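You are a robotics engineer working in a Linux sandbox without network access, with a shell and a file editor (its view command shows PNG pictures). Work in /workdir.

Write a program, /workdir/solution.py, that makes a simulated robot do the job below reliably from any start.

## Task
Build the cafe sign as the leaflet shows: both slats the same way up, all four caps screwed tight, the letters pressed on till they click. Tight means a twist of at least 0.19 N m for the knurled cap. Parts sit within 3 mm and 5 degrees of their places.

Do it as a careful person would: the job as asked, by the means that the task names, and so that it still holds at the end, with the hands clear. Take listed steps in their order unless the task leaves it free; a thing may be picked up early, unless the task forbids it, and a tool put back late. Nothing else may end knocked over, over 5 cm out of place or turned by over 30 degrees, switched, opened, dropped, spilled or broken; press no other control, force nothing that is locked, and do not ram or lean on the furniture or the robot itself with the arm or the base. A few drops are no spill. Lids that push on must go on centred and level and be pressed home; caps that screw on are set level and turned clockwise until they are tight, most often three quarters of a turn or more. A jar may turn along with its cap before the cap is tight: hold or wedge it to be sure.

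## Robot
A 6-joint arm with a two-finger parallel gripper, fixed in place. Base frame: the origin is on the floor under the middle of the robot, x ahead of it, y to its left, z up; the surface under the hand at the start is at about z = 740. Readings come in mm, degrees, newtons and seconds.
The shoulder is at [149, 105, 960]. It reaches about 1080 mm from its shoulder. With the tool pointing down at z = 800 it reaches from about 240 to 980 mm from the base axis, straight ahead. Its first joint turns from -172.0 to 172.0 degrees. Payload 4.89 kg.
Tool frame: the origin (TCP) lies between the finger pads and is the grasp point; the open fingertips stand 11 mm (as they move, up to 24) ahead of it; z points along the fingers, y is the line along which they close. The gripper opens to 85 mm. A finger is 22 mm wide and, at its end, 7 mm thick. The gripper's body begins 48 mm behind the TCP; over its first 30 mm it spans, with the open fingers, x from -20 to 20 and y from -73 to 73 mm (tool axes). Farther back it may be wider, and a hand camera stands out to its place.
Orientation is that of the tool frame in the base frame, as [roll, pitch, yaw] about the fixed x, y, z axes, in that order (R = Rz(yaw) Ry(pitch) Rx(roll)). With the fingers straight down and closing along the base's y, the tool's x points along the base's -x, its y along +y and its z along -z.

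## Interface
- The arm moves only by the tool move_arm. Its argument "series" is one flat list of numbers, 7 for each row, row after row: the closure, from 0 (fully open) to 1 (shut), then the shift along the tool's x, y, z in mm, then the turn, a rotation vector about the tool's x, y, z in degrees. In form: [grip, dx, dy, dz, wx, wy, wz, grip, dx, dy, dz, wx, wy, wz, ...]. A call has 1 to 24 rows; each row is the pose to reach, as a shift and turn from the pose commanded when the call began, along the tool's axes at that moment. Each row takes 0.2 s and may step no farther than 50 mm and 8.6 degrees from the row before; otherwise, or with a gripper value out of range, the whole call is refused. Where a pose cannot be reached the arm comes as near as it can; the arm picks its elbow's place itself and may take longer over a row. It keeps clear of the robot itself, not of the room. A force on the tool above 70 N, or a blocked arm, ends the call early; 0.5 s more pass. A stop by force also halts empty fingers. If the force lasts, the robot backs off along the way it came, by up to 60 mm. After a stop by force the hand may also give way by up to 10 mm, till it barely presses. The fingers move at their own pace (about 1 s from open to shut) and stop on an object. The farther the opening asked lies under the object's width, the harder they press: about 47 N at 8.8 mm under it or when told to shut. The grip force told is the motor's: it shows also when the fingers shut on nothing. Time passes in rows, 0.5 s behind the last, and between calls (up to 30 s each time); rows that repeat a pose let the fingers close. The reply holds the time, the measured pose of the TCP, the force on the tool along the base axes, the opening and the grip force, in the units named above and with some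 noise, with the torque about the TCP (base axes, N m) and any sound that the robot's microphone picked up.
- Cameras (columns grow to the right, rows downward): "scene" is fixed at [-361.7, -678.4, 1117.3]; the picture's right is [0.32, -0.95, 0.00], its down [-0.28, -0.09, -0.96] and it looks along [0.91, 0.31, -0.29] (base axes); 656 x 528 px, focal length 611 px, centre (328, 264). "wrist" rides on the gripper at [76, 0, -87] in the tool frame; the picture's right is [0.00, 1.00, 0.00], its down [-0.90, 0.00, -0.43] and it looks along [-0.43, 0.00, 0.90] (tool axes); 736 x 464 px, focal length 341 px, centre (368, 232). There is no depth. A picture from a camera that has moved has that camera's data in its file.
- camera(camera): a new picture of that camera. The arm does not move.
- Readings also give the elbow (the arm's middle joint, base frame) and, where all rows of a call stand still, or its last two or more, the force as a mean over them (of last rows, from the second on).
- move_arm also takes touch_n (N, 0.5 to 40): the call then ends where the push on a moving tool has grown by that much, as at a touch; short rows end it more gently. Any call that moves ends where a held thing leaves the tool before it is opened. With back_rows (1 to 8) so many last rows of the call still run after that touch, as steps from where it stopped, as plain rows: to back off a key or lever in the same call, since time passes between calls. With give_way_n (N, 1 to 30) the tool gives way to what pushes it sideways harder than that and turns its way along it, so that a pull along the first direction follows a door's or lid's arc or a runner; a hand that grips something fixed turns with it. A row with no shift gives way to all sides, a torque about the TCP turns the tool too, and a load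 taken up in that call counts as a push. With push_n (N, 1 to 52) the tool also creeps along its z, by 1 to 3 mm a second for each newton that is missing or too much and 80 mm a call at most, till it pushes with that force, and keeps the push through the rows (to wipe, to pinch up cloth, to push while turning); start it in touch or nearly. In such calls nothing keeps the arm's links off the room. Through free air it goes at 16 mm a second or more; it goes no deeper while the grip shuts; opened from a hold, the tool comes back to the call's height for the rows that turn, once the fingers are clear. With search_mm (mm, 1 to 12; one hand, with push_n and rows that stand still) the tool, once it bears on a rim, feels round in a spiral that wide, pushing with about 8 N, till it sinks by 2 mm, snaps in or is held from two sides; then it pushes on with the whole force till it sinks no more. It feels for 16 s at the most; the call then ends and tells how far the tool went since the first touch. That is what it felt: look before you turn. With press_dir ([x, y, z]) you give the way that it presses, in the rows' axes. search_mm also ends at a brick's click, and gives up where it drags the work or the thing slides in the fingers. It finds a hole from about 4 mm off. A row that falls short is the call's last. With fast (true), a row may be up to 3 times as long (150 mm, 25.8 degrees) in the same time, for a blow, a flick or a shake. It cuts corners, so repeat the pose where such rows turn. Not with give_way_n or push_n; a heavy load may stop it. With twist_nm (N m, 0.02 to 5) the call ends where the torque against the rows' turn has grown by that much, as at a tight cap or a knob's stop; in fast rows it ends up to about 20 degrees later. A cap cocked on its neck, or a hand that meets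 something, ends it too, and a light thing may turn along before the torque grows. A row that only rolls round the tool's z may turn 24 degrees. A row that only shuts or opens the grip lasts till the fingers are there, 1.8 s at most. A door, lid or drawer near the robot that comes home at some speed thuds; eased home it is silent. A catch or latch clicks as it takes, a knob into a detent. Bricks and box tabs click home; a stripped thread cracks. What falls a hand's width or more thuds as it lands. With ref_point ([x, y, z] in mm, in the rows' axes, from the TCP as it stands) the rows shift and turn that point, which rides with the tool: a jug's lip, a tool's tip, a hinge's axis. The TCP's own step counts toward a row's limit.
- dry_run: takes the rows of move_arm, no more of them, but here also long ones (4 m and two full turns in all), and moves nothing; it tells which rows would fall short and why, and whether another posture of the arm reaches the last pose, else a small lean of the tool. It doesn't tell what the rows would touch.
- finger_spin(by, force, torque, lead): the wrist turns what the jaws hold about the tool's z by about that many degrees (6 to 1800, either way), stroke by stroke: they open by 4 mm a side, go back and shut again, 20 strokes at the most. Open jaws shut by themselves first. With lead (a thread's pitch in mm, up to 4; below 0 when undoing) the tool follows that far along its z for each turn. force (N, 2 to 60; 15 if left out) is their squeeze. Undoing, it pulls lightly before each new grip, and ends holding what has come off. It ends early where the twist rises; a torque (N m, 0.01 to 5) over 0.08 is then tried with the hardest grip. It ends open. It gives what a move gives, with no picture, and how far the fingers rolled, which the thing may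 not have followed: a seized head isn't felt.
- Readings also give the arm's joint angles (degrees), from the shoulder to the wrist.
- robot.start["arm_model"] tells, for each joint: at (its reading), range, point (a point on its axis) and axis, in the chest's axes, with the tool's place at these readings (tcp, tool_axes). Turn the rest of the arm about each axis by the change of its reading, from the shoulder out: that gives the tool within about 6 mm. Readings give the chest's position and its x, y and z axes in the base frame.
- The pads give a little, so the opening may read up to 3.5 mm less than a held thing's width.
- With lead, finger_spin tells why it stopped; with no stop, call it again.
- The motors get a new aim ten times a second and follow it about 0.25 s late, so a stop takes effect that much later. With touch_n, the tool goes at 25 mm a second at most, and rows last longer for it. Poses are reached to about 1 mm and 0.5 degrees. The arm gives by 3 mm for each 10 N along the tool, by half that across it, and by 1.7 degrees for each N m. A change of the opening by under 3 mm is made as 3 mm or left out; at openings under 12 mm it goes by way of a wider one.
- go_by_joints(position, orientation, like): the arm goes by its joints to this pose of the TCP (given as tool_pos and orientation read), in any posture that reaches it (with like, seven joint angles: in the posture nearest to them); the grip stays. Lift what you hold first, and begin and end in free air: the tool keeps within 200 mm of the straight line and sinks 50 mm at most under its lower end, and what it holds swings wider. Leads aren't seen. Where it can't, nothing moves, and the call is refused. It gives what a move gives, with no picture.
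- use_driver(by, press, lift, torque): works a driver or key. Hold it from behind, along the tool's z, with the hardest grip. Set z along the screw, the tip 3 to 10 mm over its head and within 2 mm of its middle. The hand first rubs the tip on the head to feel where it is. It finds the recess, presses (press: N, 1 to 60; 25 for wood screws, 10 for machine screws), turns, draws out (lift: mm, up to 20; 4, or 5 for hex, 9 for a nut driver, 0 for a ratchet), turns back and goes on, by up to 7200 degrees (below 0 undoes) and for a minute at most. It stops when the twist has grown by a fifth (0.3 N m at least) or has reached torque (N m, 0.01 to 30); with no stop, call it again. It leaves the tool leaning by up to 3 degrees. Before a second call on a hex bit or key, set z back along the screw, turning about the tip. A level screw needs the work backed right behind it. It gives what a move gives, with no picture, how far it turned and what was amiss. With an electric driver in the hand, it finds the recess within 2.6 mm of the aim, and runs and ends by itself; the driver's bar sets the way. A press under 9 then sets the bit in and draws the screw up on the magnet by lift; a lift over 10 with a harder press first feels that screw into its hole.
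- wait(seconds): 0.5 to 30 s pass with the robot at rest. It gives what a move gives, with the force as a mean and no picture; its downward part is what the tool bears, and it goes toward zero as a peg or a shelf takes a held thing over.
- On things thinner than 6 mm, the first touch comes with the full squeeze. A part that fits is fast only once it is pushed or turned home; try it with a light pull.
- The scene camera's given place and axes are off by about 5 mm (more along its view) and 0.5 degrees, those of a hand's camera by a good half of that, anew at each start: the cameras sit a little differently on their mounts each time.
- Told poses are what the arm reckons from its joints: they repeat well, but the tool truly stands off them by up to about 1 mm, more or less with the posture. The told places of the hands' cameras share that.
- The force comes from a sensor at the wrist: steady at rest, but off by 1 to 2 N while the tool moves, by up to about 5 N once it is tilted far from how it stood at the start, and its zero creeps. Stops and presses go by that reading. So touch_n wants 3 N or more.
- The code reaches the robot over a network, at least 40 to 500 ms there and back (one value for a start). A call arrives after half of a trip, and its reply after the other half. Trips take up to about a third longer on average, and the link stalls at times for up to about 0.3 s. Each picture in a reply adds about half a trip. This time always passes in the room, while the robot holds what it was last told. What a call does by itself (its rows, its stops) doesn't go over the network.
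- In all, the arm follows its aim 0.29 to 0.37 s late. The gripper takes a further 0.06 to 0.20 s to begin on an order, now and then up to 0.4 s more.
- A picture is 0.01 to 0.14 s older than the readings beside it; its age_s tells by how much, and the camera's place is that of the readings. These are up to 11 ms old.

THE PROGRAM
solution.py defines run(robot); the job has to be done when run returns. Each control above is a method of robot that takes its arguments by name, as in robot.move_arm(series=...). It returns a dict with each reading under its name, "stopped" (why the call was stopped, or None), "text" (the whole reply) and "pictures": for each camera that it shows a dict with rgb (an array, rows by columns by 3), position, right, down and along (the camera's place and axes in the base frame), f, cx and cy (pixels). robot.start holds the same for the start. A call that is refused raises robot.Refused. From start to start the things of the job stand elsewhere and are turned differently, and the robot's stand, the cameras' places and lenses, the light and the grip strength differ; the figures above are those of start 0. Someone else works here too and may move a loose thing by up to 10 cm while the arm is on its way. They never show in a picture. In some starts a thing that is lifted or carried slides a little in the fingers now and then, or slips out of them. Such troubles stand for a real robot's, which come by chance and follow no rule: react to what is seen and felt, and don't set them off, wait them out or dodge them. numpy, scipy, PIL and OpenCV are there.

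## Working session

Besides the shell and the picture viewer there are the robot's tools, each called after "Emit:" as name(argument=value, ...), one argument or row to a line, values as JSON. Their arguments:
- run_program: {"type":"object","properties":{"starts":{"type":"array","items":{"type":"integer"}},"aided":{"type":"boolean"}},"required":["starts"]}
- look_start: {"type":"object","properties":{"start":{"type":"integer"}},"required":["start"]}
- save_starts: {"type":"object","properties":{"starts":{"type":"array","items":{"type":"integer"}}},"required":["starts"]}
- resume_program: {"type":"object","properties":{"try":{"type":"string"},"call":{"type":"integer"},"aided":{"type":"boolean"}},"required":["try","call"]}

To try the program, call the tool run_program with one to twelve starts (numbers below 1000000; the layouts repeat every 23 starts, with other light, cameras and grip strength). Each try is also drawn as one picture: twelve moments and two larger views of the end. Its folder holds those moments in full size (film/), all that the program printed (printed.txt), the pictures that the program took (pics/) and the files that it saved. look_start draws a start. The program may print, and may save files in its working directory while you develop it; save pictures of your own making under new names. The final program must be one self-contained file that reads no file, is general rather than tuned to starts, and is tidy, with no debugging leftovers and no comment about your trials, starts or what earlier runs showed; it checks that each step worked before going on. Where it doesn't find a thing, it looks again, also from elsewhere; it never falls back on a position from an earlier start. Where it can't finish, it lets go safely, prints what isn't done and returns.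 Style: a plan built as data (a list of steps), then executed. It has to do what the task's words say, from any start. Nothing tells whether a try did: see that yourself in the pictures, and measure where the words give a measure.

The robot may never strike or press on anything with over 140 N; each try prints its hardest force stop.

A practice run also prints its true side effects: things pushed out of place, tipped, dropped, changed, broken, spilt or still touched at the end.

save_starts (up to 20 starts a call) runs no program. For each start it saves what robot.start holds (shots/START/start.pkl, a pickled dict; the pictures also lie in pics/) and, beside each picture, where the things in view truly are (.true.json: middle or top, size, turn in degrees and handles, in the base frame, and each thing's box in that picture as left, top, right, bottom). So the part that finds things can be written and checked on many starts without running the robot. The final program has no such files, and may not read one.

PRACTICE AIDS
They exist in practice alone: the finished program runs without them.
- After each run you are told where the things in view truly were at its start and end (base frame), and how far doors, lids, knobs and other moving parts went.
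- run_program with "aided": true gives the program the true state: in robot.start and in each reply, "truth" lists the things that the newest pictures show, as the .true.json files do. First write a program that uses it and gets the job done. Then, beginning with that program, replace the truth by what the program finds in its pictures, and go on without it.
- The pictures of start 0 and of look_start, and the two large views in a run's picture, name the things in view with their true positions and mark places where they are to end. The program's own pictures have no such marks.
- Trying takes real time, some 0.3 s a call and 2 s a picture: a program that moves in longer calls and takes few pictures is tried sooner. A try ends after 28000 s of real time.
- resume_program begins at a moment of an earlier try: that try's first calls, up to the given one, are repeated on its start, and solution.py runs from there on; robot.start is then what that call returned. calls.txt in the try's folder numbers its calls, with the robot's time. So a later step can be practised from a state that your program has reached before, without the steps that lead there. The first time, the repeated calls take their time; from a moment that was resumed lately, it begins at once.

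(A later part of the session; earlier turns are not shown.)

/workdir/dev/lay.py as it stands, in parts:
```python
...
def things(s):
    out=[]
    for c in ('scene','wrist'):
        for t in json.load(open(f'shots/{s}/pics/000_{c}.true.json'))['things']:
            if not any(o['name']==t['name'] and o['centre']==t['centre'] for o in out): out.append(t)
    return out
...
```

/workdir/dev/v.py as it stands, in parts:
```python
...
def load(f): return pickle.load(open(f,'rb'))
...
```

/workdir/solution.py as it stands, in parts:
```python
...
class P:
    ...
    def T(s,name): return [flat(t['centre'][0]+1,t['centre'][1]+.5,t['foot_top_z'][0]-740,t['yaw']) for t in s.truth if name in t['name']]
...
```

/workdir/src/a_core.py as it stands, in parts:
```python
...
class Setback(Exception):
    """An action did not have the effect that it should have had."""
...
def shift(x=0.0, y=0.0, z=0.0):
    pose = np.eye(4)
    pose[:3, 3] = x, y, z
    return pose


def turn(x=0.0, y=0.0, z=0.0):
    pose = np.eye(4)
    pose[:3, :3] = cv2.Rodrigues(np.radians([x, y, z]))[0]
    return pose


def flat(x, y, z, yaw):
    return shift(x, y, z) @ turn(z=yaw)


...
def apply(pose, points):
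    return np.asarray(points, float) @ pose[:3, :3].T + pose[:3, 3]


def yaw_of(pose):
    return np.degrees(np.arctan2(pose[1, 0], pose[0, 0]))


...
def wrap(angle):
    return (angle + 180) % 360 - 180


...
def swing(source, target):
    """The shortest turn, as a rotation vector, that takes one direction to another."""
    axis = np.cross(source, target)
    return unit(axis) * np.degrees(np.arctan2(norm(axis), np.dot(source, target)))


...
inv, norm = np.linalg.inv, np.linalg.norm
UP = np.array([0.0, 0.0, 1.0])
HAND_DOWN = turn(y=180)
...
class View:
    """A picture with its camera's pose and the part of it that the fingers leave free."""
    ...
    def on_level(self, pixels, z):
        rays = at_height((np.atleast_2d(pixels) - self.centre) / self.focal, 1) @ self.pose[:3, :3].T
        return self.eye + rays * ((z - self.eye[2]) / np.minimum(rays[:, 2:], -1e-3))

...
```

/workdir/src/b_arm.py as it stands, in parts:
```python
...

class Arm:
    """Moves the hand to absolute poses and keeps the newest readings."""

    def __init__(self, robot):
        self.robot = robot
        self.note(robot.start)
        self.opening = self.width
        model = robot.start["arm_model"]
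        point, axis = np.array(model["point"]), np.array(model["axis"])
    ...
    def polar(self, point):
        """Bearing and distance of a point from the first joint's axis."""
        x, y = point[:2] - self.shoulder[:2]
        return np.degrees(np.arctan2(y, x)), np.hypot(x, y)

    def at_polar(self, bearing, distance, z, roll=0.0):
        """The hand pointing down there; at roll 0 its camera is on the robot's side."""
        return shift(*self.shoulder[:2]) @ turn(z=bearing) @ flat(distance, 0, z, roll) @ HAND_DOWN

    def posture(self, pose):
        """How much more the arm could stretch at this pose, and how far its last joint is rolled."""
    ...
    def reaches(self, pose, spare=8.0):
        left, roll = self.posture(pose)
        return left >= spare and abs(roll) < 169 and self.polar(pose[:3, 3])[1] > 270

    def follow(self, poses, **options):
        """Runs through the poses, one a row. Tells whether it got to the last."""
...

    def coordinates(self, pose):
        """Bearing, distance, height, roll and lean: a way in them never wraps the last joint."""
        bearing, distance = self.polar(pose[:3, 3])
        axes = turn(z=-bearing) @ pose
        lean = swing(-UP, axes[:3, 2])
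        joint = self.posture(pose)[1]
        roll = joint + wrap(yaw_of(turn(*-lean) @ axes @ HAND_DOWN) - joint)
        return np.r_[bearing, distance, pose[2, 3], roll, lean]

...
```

View /workdir/dev/lay0.png

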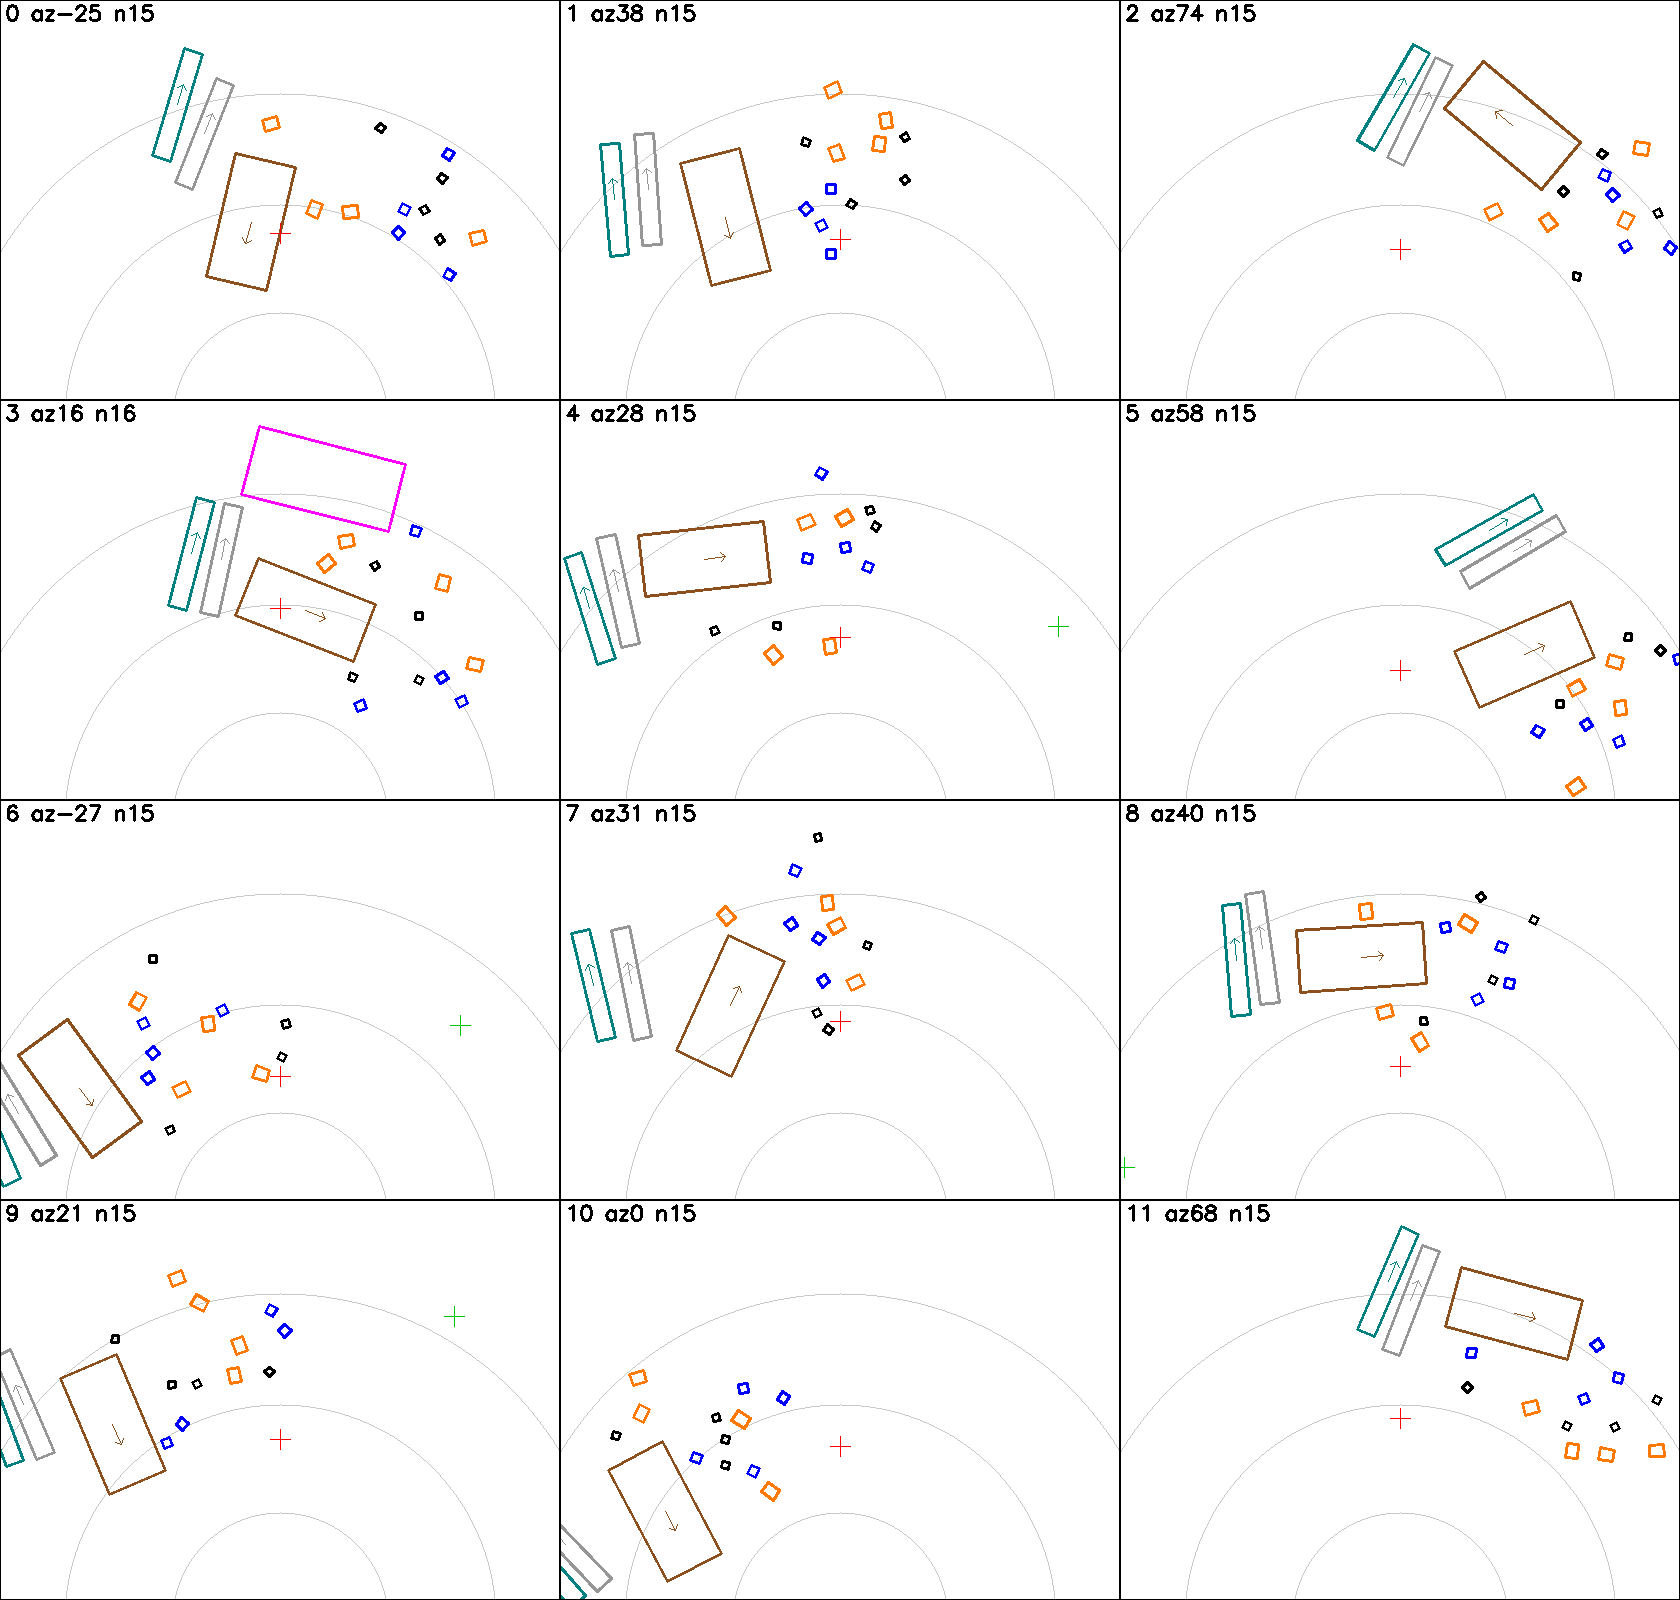

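View /workdir/dev/lay1.png

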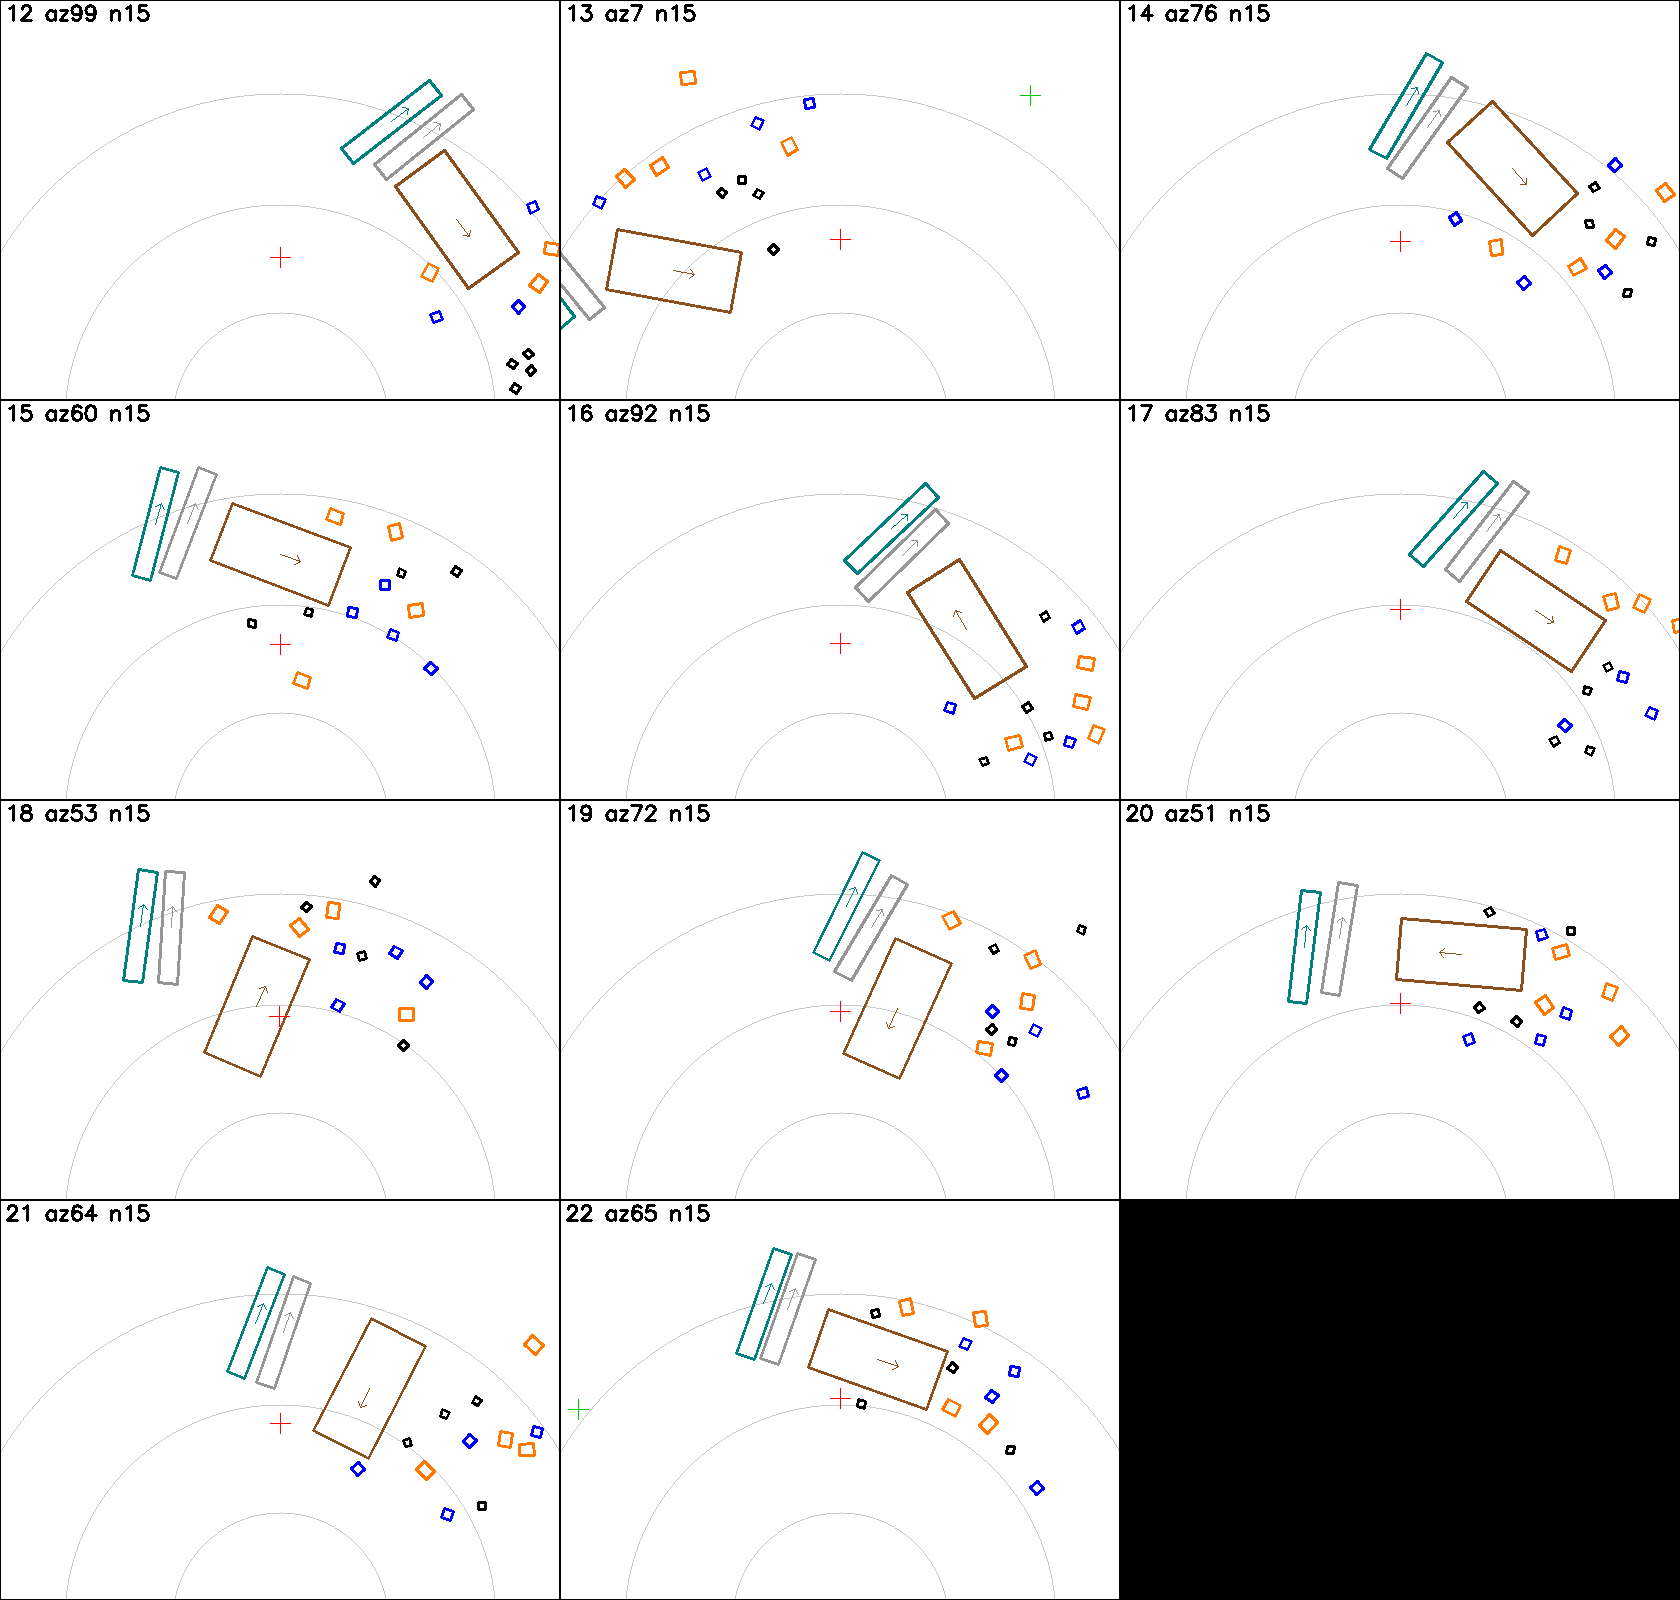

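```bash
cd /workdir; cat > dev/t3.py <<'E'
__name__='x'
exec(open('dev/lay.py').read()); exec(open('src/b_arm.py').read())
np.set_printoptions(suppress=True,precision=1,linewidth=200)
class R: pass
for s in list(range(25))+[46]:
    st=pickle.load(open(f'shots/{s}/start.pkl','rb')); r=R(); r.start=st; a=Arm(r)
    v=View(st['pictures']['scene']); aim=v.on_level(v.centre,0)[0]; aim2=v.on_level(v.centre,80)[0]
    P=np.array([a.polar(np.array(t['centre'])) for t in things(s) if 'leaflet' not in t['name']])
    b=[a.polar(np.array(t['centre'])) for t in things(s) if 'board' in t['name']][0]
    far=[(t['name'].split()[1],round(a.polar(np.array(t['centre']))[1]),round((t['yaw']-a.polar(np.array(t['centre']))[0]+90)%180-90)) for t in things(s) if a.polar(np.array(t['centre']))[1]>905]
    print(s,np.array(a.polar(aim)),np.array(a.polar(aim2)),'board',np.array(b),'range',P.min(0),P.max(0),'post',np.array(a.posture(a.pose)),st['joint angles'][-1],far)
print(a.shoulder,a.side_offset,a.links,a.wrist_offset,a.hand_length)
for tilt in (0,10,20,30,40,45,50,55,60):
  out=[]
  for off in (0,15,30,45):
    for z in (25,100):
      rr=[r for r in range(800,1200,2) if a.posture(shift(60+r,0,z)@turn(z=off)@turn(y=-tilt)@HAND_DOWN)[0]>8]; out.append(rr[-1])
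  print(tilt,out)
print([ (z,[r for r in range(600,1200,2) if a.posture(shift(60+r,0,z)@HAND_DOWN)[0]>8][-1]) for z in (25,60,100,150,200,300)])
E
python3 dev/t3.py
```

```text
0 [-20.2 801.9] [-35.7 620.3] board [-17.2 555.8] range [-74.8 555.8] [ -7.4 920.7] post [289.   40.4] -40.5 [('arrow', 921, -35)]
1 [ 51.3 678.6] [ 65.4 651.1] board [ 67.4 646.8] range [ 22.7 462.8] [ 83.6 916.9] post [287.8 -22.4] 22.4 [('f', 917, 21)]
2 [ 60.  825.6] [ 46.1 743.1] board [ 52.9 876. ] range [ 16.2 632.3] [  74.9 1009.6] post [343.3 -57.5] 57.5 [('spacer', 929, 89), ('spacer', 918, -15), ('f', 1010, 34)]
3 [  5.2 641.6] [ -5.5 549.8] board [  9.4 587.1] range [-40.5 388.8] [ 34.7 886.5] post [235.8  -3.3] 3.3 [('leaflet', 954, 83)]
4 [  63.5 1000.3] [ 51.  819.4] board [ 56.  816.8] range [ 21.5 483.6] [ 78.3 964.7] post [345.1 -13.2] 13.2 [('arrow', 910, -32), ('cap', 965, -35)]
5 [ 15.4 630.1] [  5.5 548.5] board [ 20.5 575.4] range [-30.  455.8] [ 40.4 893.7] post [399.4 -38.6] 38.6 []
6 [ 26.2 693.9] [ 10.5 556.7] board [ 29.7 665.5] range [-28.6 394. ] [ 46.1 843. ] post [422.5  46.5] -46.4 []
7 [ 39.9 757.8] [ 55.8 694.1] board [ 57.7 668.3] range [ 24.8 529.4] [  76.9 1063.8] post [292.  -16.5] 16.4 [('spacer', 1064, -83), ('arrow', 945, -33), ('cap', 978, -29)]
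8 [ 32.8 947. ] [ 46.5 760.7] board [ 48.5 737.4] range [ 15.4 497.5] [ 72.4 924.3] post [350.5 -21.8] 21.8 [('spacer', 924, 53), ('spacer', 913, -3)]
9 [ 58.2 771.5] [ 45.9 720.3] board [ 61.3 714.6] range [ 19.8 583.1] [ 74.6 991. ] post [286.3  -5.3] 5.3 [('arrow', 981, -33), ('letter', 929, -27), ('f', 991, 2), ('e', 907, -43)]
10 [ 43.7 693.3] [ 53.9 605.8] board [ 58.3 571.1] range [ 14.4 405.8] [ 78.8 875.2] post [358.  16.] -16.0 []
11 [ 50.5 806. ] [ 39.5 718.8] board [ 47.7 908.8] range [ 11.5 670.5] [ 70.1 940.1] post [299.5 -54.1] 54.1 [('backboard', 909, -85), ('spacer', 940, -67), ('arrow', 940, -25), ('cap', 906, 31), ('cap', 940, 73)]
12 [ 60.9 702.1] [ 50.9 607.1] board [ 57.9 742.7] range [ 16.8 520.2] [ 78.7 958.5] post [375.3 -82. ] 82.0 [('cap', 918, -19), ('a', 958, 44)]
13 [ 58.2 713.1] [ 40.9 640.1] board [ 55.6 620.9] range [ 13.  507.6] [  72.7 1039.6] post [313.2   8.1] -8.1 [('arrow', 940, -28), ('a', 1040, -19)]
14 [ 59.9 911.8] [ 49.  759.3] board [ 52.4 765.9] range [ 15.6 513.2] [ 75.3 970.6] post [316.  -60.9] 60.9 [('cap', 926, 83), ('e', 971, -4)]
15 [ 64.4 599.3] [ 49.5 553.9] board [ 59.7 738.1] range [ 14.8 392.9] [ 82.5 891.6] post [330.1 -43.7] 43.7 []
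16 [ 67.9 768.4] [ 53.5 635.5] board [ 58.2 636.3] range [ 19.5 432.2] [ 81.8 853.1] post [324.7 -76. ] 76.0 []
17 [ 52.2 748.1] [ 42.7 658.7] board [ 49.6 692.3] range [ 12.7 481.6] [ 72.5 949. ] post [235.1 -69.3] 69.3 [('cap', 907, 24), ('a', 949, 65)]
18 [ 63.7 646.6] [ 48.5 588.5] board [ 58.9 597.1] range [ 17.3 593.8] [ 78.1 976.6] post [278.8 -39. ] 38.9 [('spacer', 977, 67)]
19 [ 57.3 840.7] [ 46.3 688.9] board [ 57.2 608.1] range [  9.9 601.8] [  71.2 1048.6] post [258.3 -59. ] 59.0 [('spacer', 1049, 20)]
20 [ 48.9 666.6] [ 27.5 628.2] board [ 37.8 757. ] range [  0.8 536.8] [ 70.2 932.8] post [259.5 -38. ] 38.0 [('spacer', 933, 33)]
21 [ 55.4 737.9] [ 35.5 706.6] board [ 42.9 689.9] range [  3.6 472.8] [  68.8 1039.9] post [286.7 -50. ] 50.0 [('c', 1040, 0)]
22 [ 49.2 803.7] [ 60.1 746.2] board [ 56.3 731.1] range [  8.4 603. ] [ 78.  922.8] post [242.3 -51.8] 51.8 [('c', 923, -57)]
23 [-14. 870.] [-29.7 657. ] board [-17.2 555.8] range [-74.8 555.8] [ -7.4 920.8] post [227.  90.] -90.1 [('arrow', 921, -35)]
24 [  71.3 1037.1] [ 58.2 744.3] board [ 67.4 646.8] range [ 22.7 462.8] [ 83.6 916.9] post [303.5 -37.3] 37.2 [('f', 917, 21)]
46 [-44.  757.8] [-32.  688.9] board [-17.1 555.7] range [-74.8 555.7] [ -7.4 920.7] post [208.2  88.2] -88.2 [('arrow', 921, -35)]
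[ 60.   -0.2 220.1] 133.93788 [np.float64(424.96511652212683), np.float64(391.9590292833429)] 99.91965000000006 242.03257000000002
0 [916, 908, 916, 908, 916, 908, 916, 908]
10 [958, 952, 956, 950, 952, 946, 946, 940]
20 [994, 992, 992, 988, 984, 980, 972, 968]
30 [1024, 1024, 1022, 1022, 1012, 1010, 994, 992]
40 [1048, 1050, 1044, 1048, 1032, 1034, 1012, 1014]
45 [1054, 1060, 1052, 1056, 1040, 1044, 1018, 1020]
50 [1060, 1068, 1056, 1064, 1044, 1050, 1022, 1026]
55 [1062, 1072, 1058, 1068, 1044, 1052, 1024, 1030]
60 [1062, 1074, 1058, 1070, 1044, 1054, 1022, 1030]
[(25, 916), (60, 914), (100, 908), (150, 900), (200, 886), (300, 852)]
```

View /workdir/dev/m_scene_6.jpg

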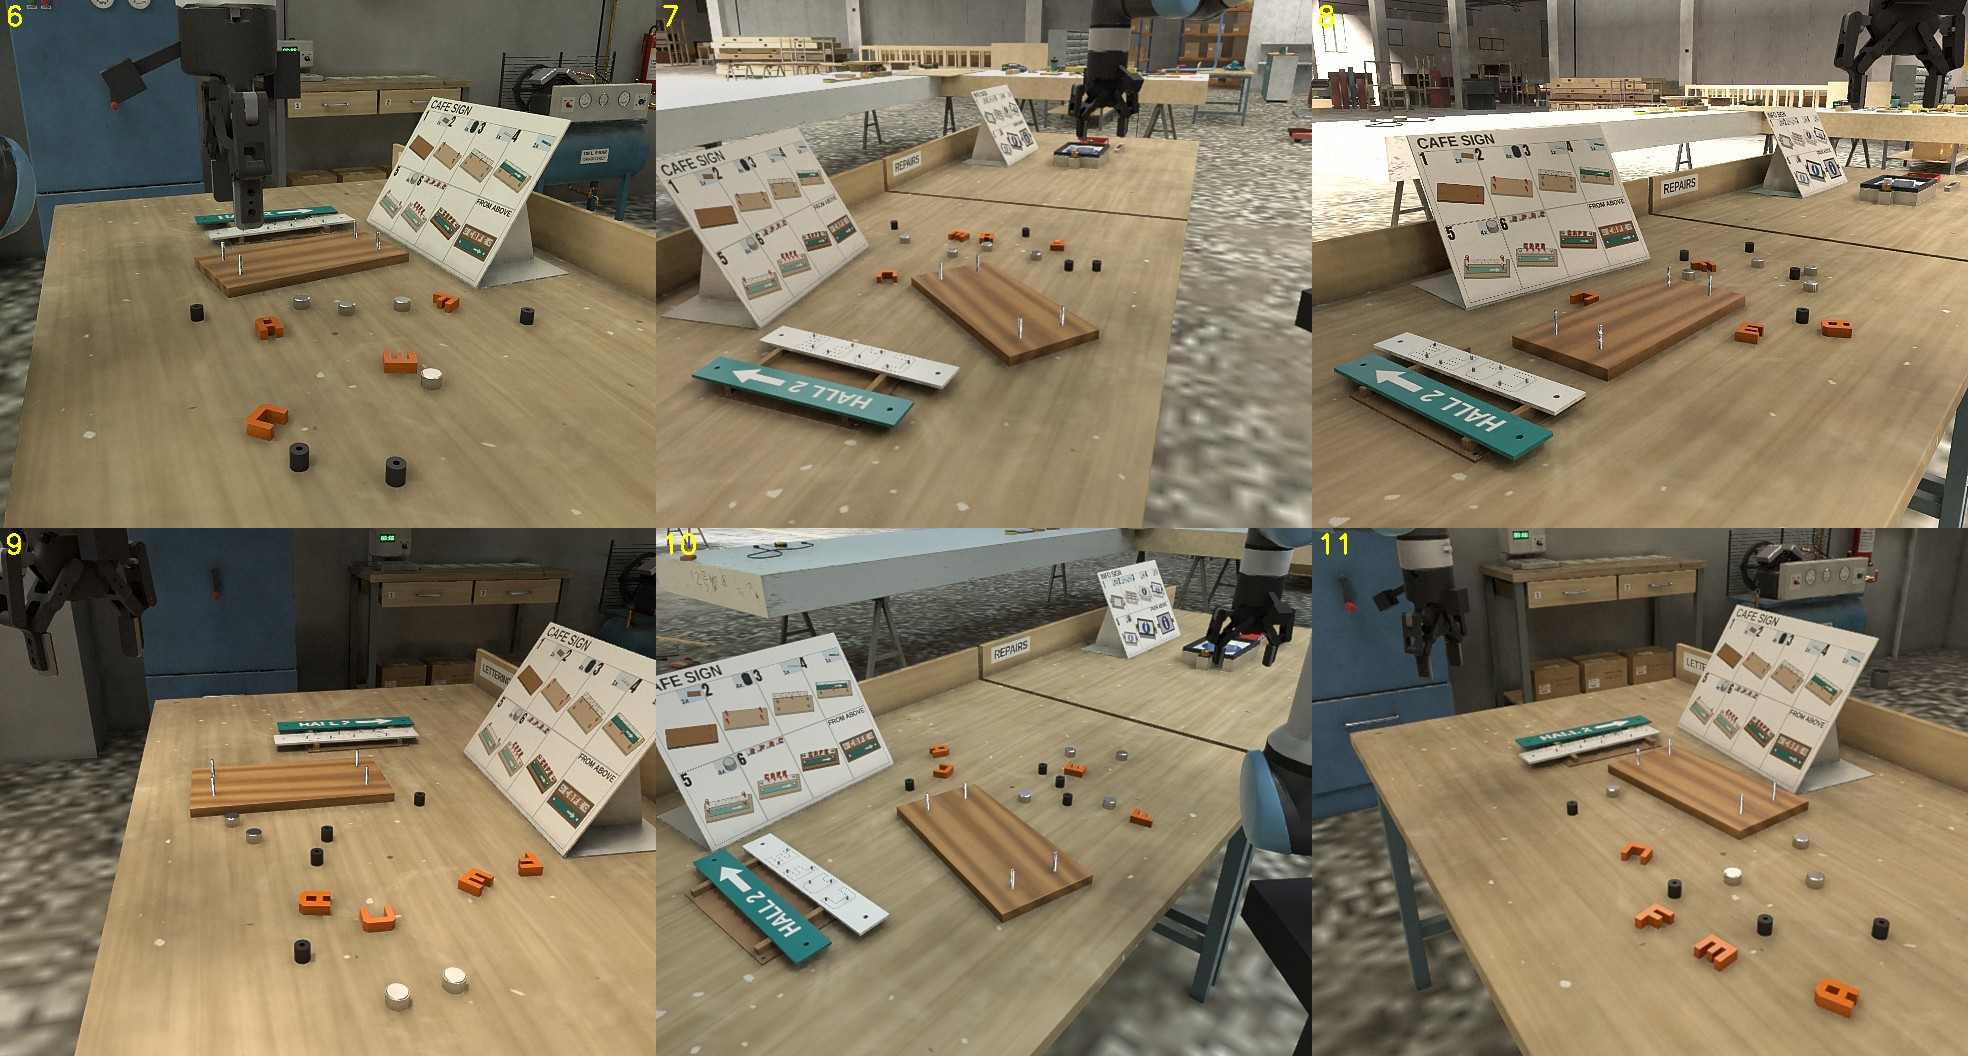

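```bash
cd /workdir; python3 - <<'E'
s=open('src/b_arm.py').read()
i=s.index('    def coordinates')
s=s[:i]+'''    def attitude(self, pose):
        """Heading and lean of the hand. The heading is counted so that it never wraps the last joint."""
        lean = swing(-UP, pose[:3, 2])
        joint = self.polar(pose[:3, 3])[0] + self.posture(pose)[1]
        return np.r_[joint + wrap(yaw_of(turn(*-lean) @ pose @ HAND_DOWN) - joint), lean]

    def route(self, start, end):
        """Rows along the straight line between two poses, bent round the robot where it comes near."""
        a, b = (np.r_[pose[:3, 3], self.attitude(pose)] for pose in (start, end))
        count = int(max(norm((b - a)[:3]) / 40, norm((b - a)[3:]) / 7.5)) + 1
        rows = []
        for row in np.linspace(a, b, count + 1)[1:]:
            bearing, distance = self.polar(row)
            place = self.at_polar(bearing, max(distance, NEAREST), row[2])
            rows.append(shift(*place) @ turn(*row[4:]) @ turn(z=row[3]) @ HAND_DOWN)
        return rows

    def travel(self, *stops, height):
        """Rises to the height, passes over the stops and comes down at the last one."""
        poses = [self.pose, *(shift(z=max(0, height - pose[2, 3])) @ pose for pose in (self.pose, *stops)), stops[-1]]
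        rows = [row for a, b in zip(poses, poses[1:]) if not np.allclose(a, b) for row in self.route(a, b)]
        if not self.follow(rows + poses[-1:] * 2):
            raise Setback(f"the arm was stopped on its way ({self.reply['stopped']})")
'''
s=s.replace('''    def at_polar(self, bearing, distance, z, roll=0.0):
        """The hand pointing down there; at roll 0 its camera is on the robot's side."""
        return shift(*self.shoulder[:2]) @ turn(z=bearing) @ flat(distance, 0, z, roll) @ HAND_DOWN
''','''    def at_polar(self, bearing, distance, z):
        return apply(shift(*self.shoulder[:2]) @ turn(z=bearing), (distance, 0, z))
''').replace('class Arm:','NEAREST = 290.0\n\n\nclass Arm:').replace('> 270','>= NEAREST')
open('src/b_arm.py','w').write(s)
E
cat > dev/collect.py <<'E'

import pickle,time
def run(robot):
    a=Arm(robot); out=[]; T={}
    def note(tr):
        for t in tr: T[(t['name'],tuple(t['centre']))]=t
    note(robot.start['truth'])
    def pic(tag):
        a.note(robot.wait(seconds=.5)); r=robot.camera(camera='wrist'); note(r['truth']); p=dict(r['pictures']['wrist'])
        p['png']=cv2.imencode('.png',p.pop('rgb'))[1]
        out.append(dict(tag=tag,pic=p,tool=a.pose,width=a.width,truth=r['truth']))
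    v=View(robot.start['pictures']['scene']); aim=a.polar(v.on_level(v.centre,0)[0])[0]
    down=lambda b,r,z,roll=0: flat(*a.at_polar(b,r,z),b+roll)@HAND_DOWN
    for b in (45,0,-45):
        a.travel(down(aim+b,450,300),height=0); pic('inner')
    parts=[t for t in T.values() if any(w in t['name'] for w in('spacer','knurled','raised','slat','backboard'))]
    B=[a.polar(np.array(t['centre']))[0] for t in parts]
    for b in np.linspace(min(B),max(B),4):
        a.travel(down(b,750,310),height=0); pic('outer')
    small=[t for t in parts if t['size'][0]<50]; b=np.mean([a.polar(np.array(t['centre']))[0] for t in small])
    spot=flat(*a.at_polar(b,620,0),b)
    a.travel(spot@shift(z=300)@HAND_DOWN,height=0)
    for lx,ly,roll,d in ((0,0,135,120),(25,0,60,150),(0,0,0,100),(0,-25,0,150),(0,20,0,150),(-25,0,-60,150),(0,0,-135,120)):
        a.travel(spot@turn(lx,ly)@flat(0,0,d,roll)@HAND_DOWN,height=0); pic('cal')
    for t in sorted(parts,key=lambda t:a.polar(np.array(t['centre']))[0]):
        c=np.array(t['centre'])-UP*740; b,r=a.polar(c); big=t['size'][0]>50
        opts=[(0,0)]+[(l,ro) for l in (0,10,20,25) for ro in (150,)]
        if big: opts=[(l,(t['yaw']-b+180)%180-90) for l in (0,10,20)]
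        for lean,roll in opts:
            p=flat(*c,b)@turn(y=-lean)@turn(z=roll)@HAND_DOWN@shift(-35,0,-150 if big else -105)
            if a.reaches(p): break
        a.travel(p,height=100); pic('near '+t['name'])
    pickle.dump(dict(views=out,start={k:v for k,v in robot.start.items()},things=list(T.values())),open('data.pkl','wb'))
    print(a.reply['time_s'],sorted(t['name'] for t in T.values()))
E
cat src/a_core.py src/b_arm.py dev/collect.py > solution.py
```

```text
(no output)
```

Emit:
run_program(
  starts=[0,7,11,13],
  aided=true,
)

```text
start 0: the program ran to its end; ended at 124 s after 88 calls; force stops 0; side effects: none; picture: runs/013_start0/film.png
truly, at the start (base frame, mm): sign backboard middle [591.0, -164.0, 766.0], turned 141.0 degrees; sign spacer middle [321.0, -617.0, 750.0], turned 9.0 degrees; sign spacer middle [472.0, -696.0, 750.0], turned -65.0 degrees; sign spacer middle [672.0, -602.0, 750.0], turned -158.0 degrees; sign spacer middle [414.0, -613.0, 750.0], turned 94.0 degrees; teal arrow slat middle [973.0, -119.0, 758.0], turned -42.0 degrees; white letter slat middle [868.0, -153.0, 761.0], turned -47.0 degrees; knurled cap middle [222.0, -598.0, 748.0], turned -147.0 degrees; knurled cap middle [388.0, -521.0, 748.0], turned -158.0 degrees; knurled cap middle [525.0, -740.0, 748.0], turned -148.0 degrees; knurled cap middle [439.0, -564.0, 748.0], turned -50.0 degrees; raised f letter middle [280.0, -715.0, 747.0], turned 169.0 degrees; raised e letter middle [547.0, -339.0, 747.0], turned 43.0 degrees; raised c letter middle [814.0, -331.0, 747.0], turned 170.0 degrees; raised a letter middle [497.0, -425.0, 747.0], turned -21.0 degrees
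truly, at the end (base frame, mm): sign backboard middle [591.0, -164.0, 766.0], turned 141.0 degrees; sign spacer middle [321.0, -617.0, 750.0], turned 9.0 degrees; sign spacer middle [472.0, -696.0, 750.0], turned -65.0 degrees; sign spacer middle [672.0, -602.0, 750.0], turned -158.0 degrees; sign spacer middle [414.0, -613.0, 750.0], turned 94.0 degrees; teal arrow slat middle [973.0, -119.0, 758.0], turned -42.0 degrees; white letter slat middle [868.0, -153.0, 761.0], turned -47.0 degrees; knurled cap middle [222.0, -598.0, 748.0], turned -147.0 degrees; knurled cap middle [388.0, -521.0, 748.0], turned -158.0 degrees; knurled cap middle [525.0, -740.0, 748.0], turned -148.0 degrees; knurled cap middle [439.0, -564.0, 748.0], turned -50.0 degrees; raised f letter middle [280.0, -715.0, 747.0], turned 169.0 degrees; raised e letter middle [547.0, -339.0, 747.0], turned 43.0 degrees; raised c letter middle [814.0, -331.0, 747.0], turned 170.0 degrees; raised a letter middle [497.0, -425.0, 747.0], turned -21.0 degrees; sign leaflet middle [973.0, -514.0, 873.0], turned -137.0 degrees
124.3 ['knurled cap', 'knurled cap', 'knurled cap', 'knurled cap', 'raised a letter', 'raised c letter', 'raised e letter', 'raised f letter', 'sign backboard', 'sign leaflet', 'sign spacer', 'sign spacer', 'sign spacer', 'sign spacer', 'teal arrow slat', 'white letter slat']

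start 7: the program ran to its end; ended at 160 s after 88 calls; force stops 0; side effects: none; picture: runs/013_start7/film.png
truly, at the start (base frame, mm): sign backboard middle [417.0, 565.0, 766.0], turned 6.0 degrees; sign spacer middle [756.0, 321.0, 750.0], turned -166.0 degrees; sign spacer middle [944.0, 592.0, 750.0], turned -49.0 degrees; sign spacer middle [499.0, 296.0, 750.0], turned 172.0 degrees; sign spacer middle [524.0, 347.0, 750.0], turned 148.0 degrees; teal arrow slat middle [274.0, 920.0, 758.0], turned 44.0 degrees; white letter slat middle [332.0, 832.0, 761.0], turned 42.0 degrees; knurled cap middle [609.0, 377.0, 748.0], turned 156.0 degrees; knurled cap middle [704.0, 448.0, 748.0], turned -6.0 degrees; knurled cap middle [699.0, 534.0, 748.0], turned 155.0 degrees; knurled cap middle [833.0, 600.0, 748.0], turned -171.0 degrees; raised f letter middle [650.0, 298.0, 747.0], turned 58.0 degrees; raised e letter middle [801.0, 477.0, 747.0], turned 124.0 degrees; raised c letter middle [627.0, 701.0, 747.0], turned 161.0 degrees; raised a letter middle [760.0, 423.0, 747.0], turned -120.0 degrees
truly, at the end (base frame, mm): sign backboard middle [417.0, 565.0, 766.0], turned 6.0 degrees; sign spacer middle [756.0, 321.0, 750.0], turned -166.0 degrees; sign spacer middle [944.0, 592.0, 750.0], turned -49.0 degrees; sign spacer middle [499.0, 296.0, 750.0], turned 172.0 degrees; sign spacer middle [524.0, 347.0, 750.0], turned 148.0 degrees; teal arrow slat middle [274.0, 920.0, 758.0], turned 44.0 degrees; white letter slat middle [332.0, 832.0, 761.0], turned 42.0 degrees; knurled cap middle [609.0, 377.0, 748.0], turned 156.0 degrees; knurled cap middle [704.0, 448.0, 748.0], turned -6.0 degrees; knurled cap middle [699.0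, 534.0, 748.0], turned 155.0 degrees; knurled cap middle [833.0, 600.0, 748.0], turned -171.0 degrees; raised f letter middle [650.0, 298.0, 747.0], turned 58.0 degrees; raised e letter middle [801.0, 477.0, 747.0], turned 124.0 degrees; raised c letter middle [627.0, 701.0, 747.0], turned 161.0 degrees; raised a letter middle [760.0, 423.0, 747.0], turned -120.0 degrees
158.8 ['knurled cap', 'knurled cap', 'knurled cap', 'knurled cap', 'raised a letter', 'raised c letter', 'raised e letter', 'raised f letter', 'sign backboard', 'sign leaflet', 'sign spacer', 'sign spacer', 'sign spacer', 'sign spacer', 'teal arrow slat', 'white letter slat']

start 11: the program ran to its end; ended at 156 s after 88 calls; force stops 0; side effects: none; picture: runs/013_start11/film.png
truly, at the start (base frame, mm): sign backboard middle [672.0, 672.0, 766.0], turned -37.0 degrees; sign spacer middle [951.0, 300.0, 750.0], turned -48.0 degrees; sign spacer middle [814.0, 275.0, 750.0], turned 0.0 degrees; sign spacer middle [474.0, 529.0, 750.0], turned 25.0 degrees; sign spacer middle [691.0, 327.0, 750.0], turned -137.0 degrees; teal arrow slat middle [380.0, 884.0, 758.0], turned 45.0 degrees; white letter slat middle [419.0, 812.0, 761.0], turned 47.0 degrees; knurled cap middle [521.0, 614.0, 748.0], turned -114.0 degrees; knurled cap middle [763.0, 379.0, 748.0], turned -1.0 degrees; knurled cap middle [874.0, 398.0, 748.0], turned -123.0 degrees; knurled cap middle [853.0, 504.0, 748.0], turned 105.0 degrees; raised f letter middle [679.0, 258.0, 747.0], turned -27.0 degrees; raised e letter middle [763.0, 212.0, 747.0], turned -122.0 degrees; raised c letter middle [618.0, 411.0, 747.0], turned -99.0 degrees; raised a letter middle [897.0, 170.0, 747.0], turned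 71.0 degrees
truly, at the end (base frame, mm): sign backboard middle [672.0, 672.0, 766.0], turned -37.0 degrees; sign spacer middle [951.0, 300.0, 750.0], turned -48.0 degrees; sign spacer middle [814.0, 275.0, 750.0], turned 0.0 degrees; sign spacer middle [474.0, 529.0, 750.0], turned 25.0 degrees; sign spacer middle [691.0, 327.0, 750.0], turned -137.0 degrees; teal arrow slat middle [380.0, 884.0, 758.0], turned 45.0 degrees; white letter slat middle [419.0, 812.0, 761.0], turned 47.0 degrees; knurled cap middle [521.0, 614.0, 748.0], turned -114.0 degrees; knurled cap middle [763.0, 379.0, 748.0], turned -1.0 degrees; knurled cap middle [874.0, 398.0, 748.0], turned -123.0 degrees; knurled cap middle [853.0, 504.0, 748.0], turned 105.0 degrees; raised f letter middle [679.0, 258.0, 747.0], turned -27.0 degrees; raised e letter middle [763.0, 212.0, 747.0], turned -122.0 degrees; raised c letter middle [618.0, 411.0, 747.0], turned -99.0 degrees; raised a letter middle [897.0, 170.0, 747.0], turned 71.0 degrees; sign leaflet middle [772.0, 906.0, 873.0], turned -49.0 degrees
155.6 ['knurled cap', 'knurled cap', 'knurled cap', 'knurled cap', 'raised a letter', 'raised c letter', 'raised e letter', 'raised f letter', 'sign backboard', 'sign leaflet', 'sign spacer', 'sign spacer', 'sign spacer', 'sign spacer', 'teal arrow slat', 'white letter slat']

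start 13: the program ran to its end; ended at 157 s after 90 calls; force stops 0; side effects: none; picture: runs/013_start13/film.png
truly, at the start (base frame, mm): sign backboard middle [411.0, 512.0, 766.0], turned -93.0 degrees; sign spacer middle [653.0, 306.0, 750.0], turned 160.0 degrees; sign spacer middle [685.0, 357.0, 750.0], turned 10.0 degrees; sign spacer middle [505.0, 244.0, 750.0], turned 142.0 degrees; sign spacer middle [643.0, 407.0, 750.0], turned 144.0 degrees; teal arrow slat middle [340.0, 897.0, 758.0], turned 45.0 degrees; white letter slat middle [372.0, 821.0, 761.0], turned 47.0 degrees; knurled cap middle [688.0, 461.0, 748.0], turned -147.0 degrees; knurled cap middle [920.0, 198.0, 748.0], turned 106.0 degrees; knurled cap middle [573.0, 742.0, 748.0], turned -105.0 degrees; knurled cap middle [848.0, 335.0, 748.0], turned 72.0 degrees; raised f letter middle [796.0, 238.0, 747.0], turned -55.0 degrees; raised e letter middle [693.0, 588.0, 747.0], turned 39.0 degrees; raised c letter middle [648.0, 679.0, 747.0], turned 139.0 degrees; raised a letter middle [947.0, 542.0, 747.0], turned 12.0 degrees
truly, at the end (base frame, mm): sign backboard middle [411.0, 512.0, 766.0], turned -93.0 degrees; sign spacer middle [653.0, 306.0, 750.0], turned 160.0 degrees; sign spacer middle [685.0, 357.0, 750.0], turned 10.0 degrees; sign spacer middle [505.0, 244.0, 750.0], turned 142.0 degrees; sign spacer middle [643.0, 407.0, 750.0], turned 144.0 degrees; teal arrow slat middle [340.0, 897.0, 758.0], turned 45.0 degrees; white letter slat middle [372.0, 821.0, 761.0], turned 47.0 degrees; knurled cap middle [688.0, 461.0, 748.0], turned -147.0 degrees; knurled cap middle [920.0, 198.0, 748.0], turned 106.0 degrees; knurled cap middle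 [573.0, 742.0, 748.0], turned -105.0 degrees; knurled cap middle [848.0, 335.0, 748.0], turned 72.0 degrees; raised f letter middle [796.0, 238.0, 747.0], turned -55.0 degrees; raised e letter middle [693.0, 588.0, 747.0], turned 39.0 degrees; raised c letter middle [648.0, 679.0, 747.0], turned 139.0 degrees; raised a letter middle [947.0, 542.0, 747.0], turned 12.0 degrees
156.8 ['knurled cap', 'knurled cap', 'knurled cap', 'knurled cap', 'raised a letter', 'raised c letter', 'raised e letter', 'raised f letter', 'sign backboard', 'sign leaflet', 'sign spacer', 'sign spacer', 'sign spacer', 'sign spacer', 'teal arrow slat', 'white letter slat']
```

```bash
cd /workdir; ls -la --time-style=full-iso runs/*/data.pkl; df -h . | tail -1
```

```text
-rw-r--r-- 1 agent agent 15634544 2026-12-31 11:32:07.605442313 +0000 runs/013_start0/data.pkl
-rw-r--r-- 1 agent agent 14933009 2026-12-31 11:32:19.441442746 +0000 runs/013_start11/data.pkl
-rw-r--r-- 1 agent agent 12287963 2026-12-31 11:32:19.281442740 +0000 runs/013_start13/data.pkl
-rw-r--r-- 1 agent agent 15590309 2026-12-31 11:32:21.665442827 +0000 runs/013_start7/data.pkl
/dev/vda        252G  1.7G   80G   3% /
```

```bash
cd /workdir; sed -i '$d' dev/collect.py; cat src/a_core.py src/b_arm.py dev/collect.py > solution.py
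```

```text
(no output)
```

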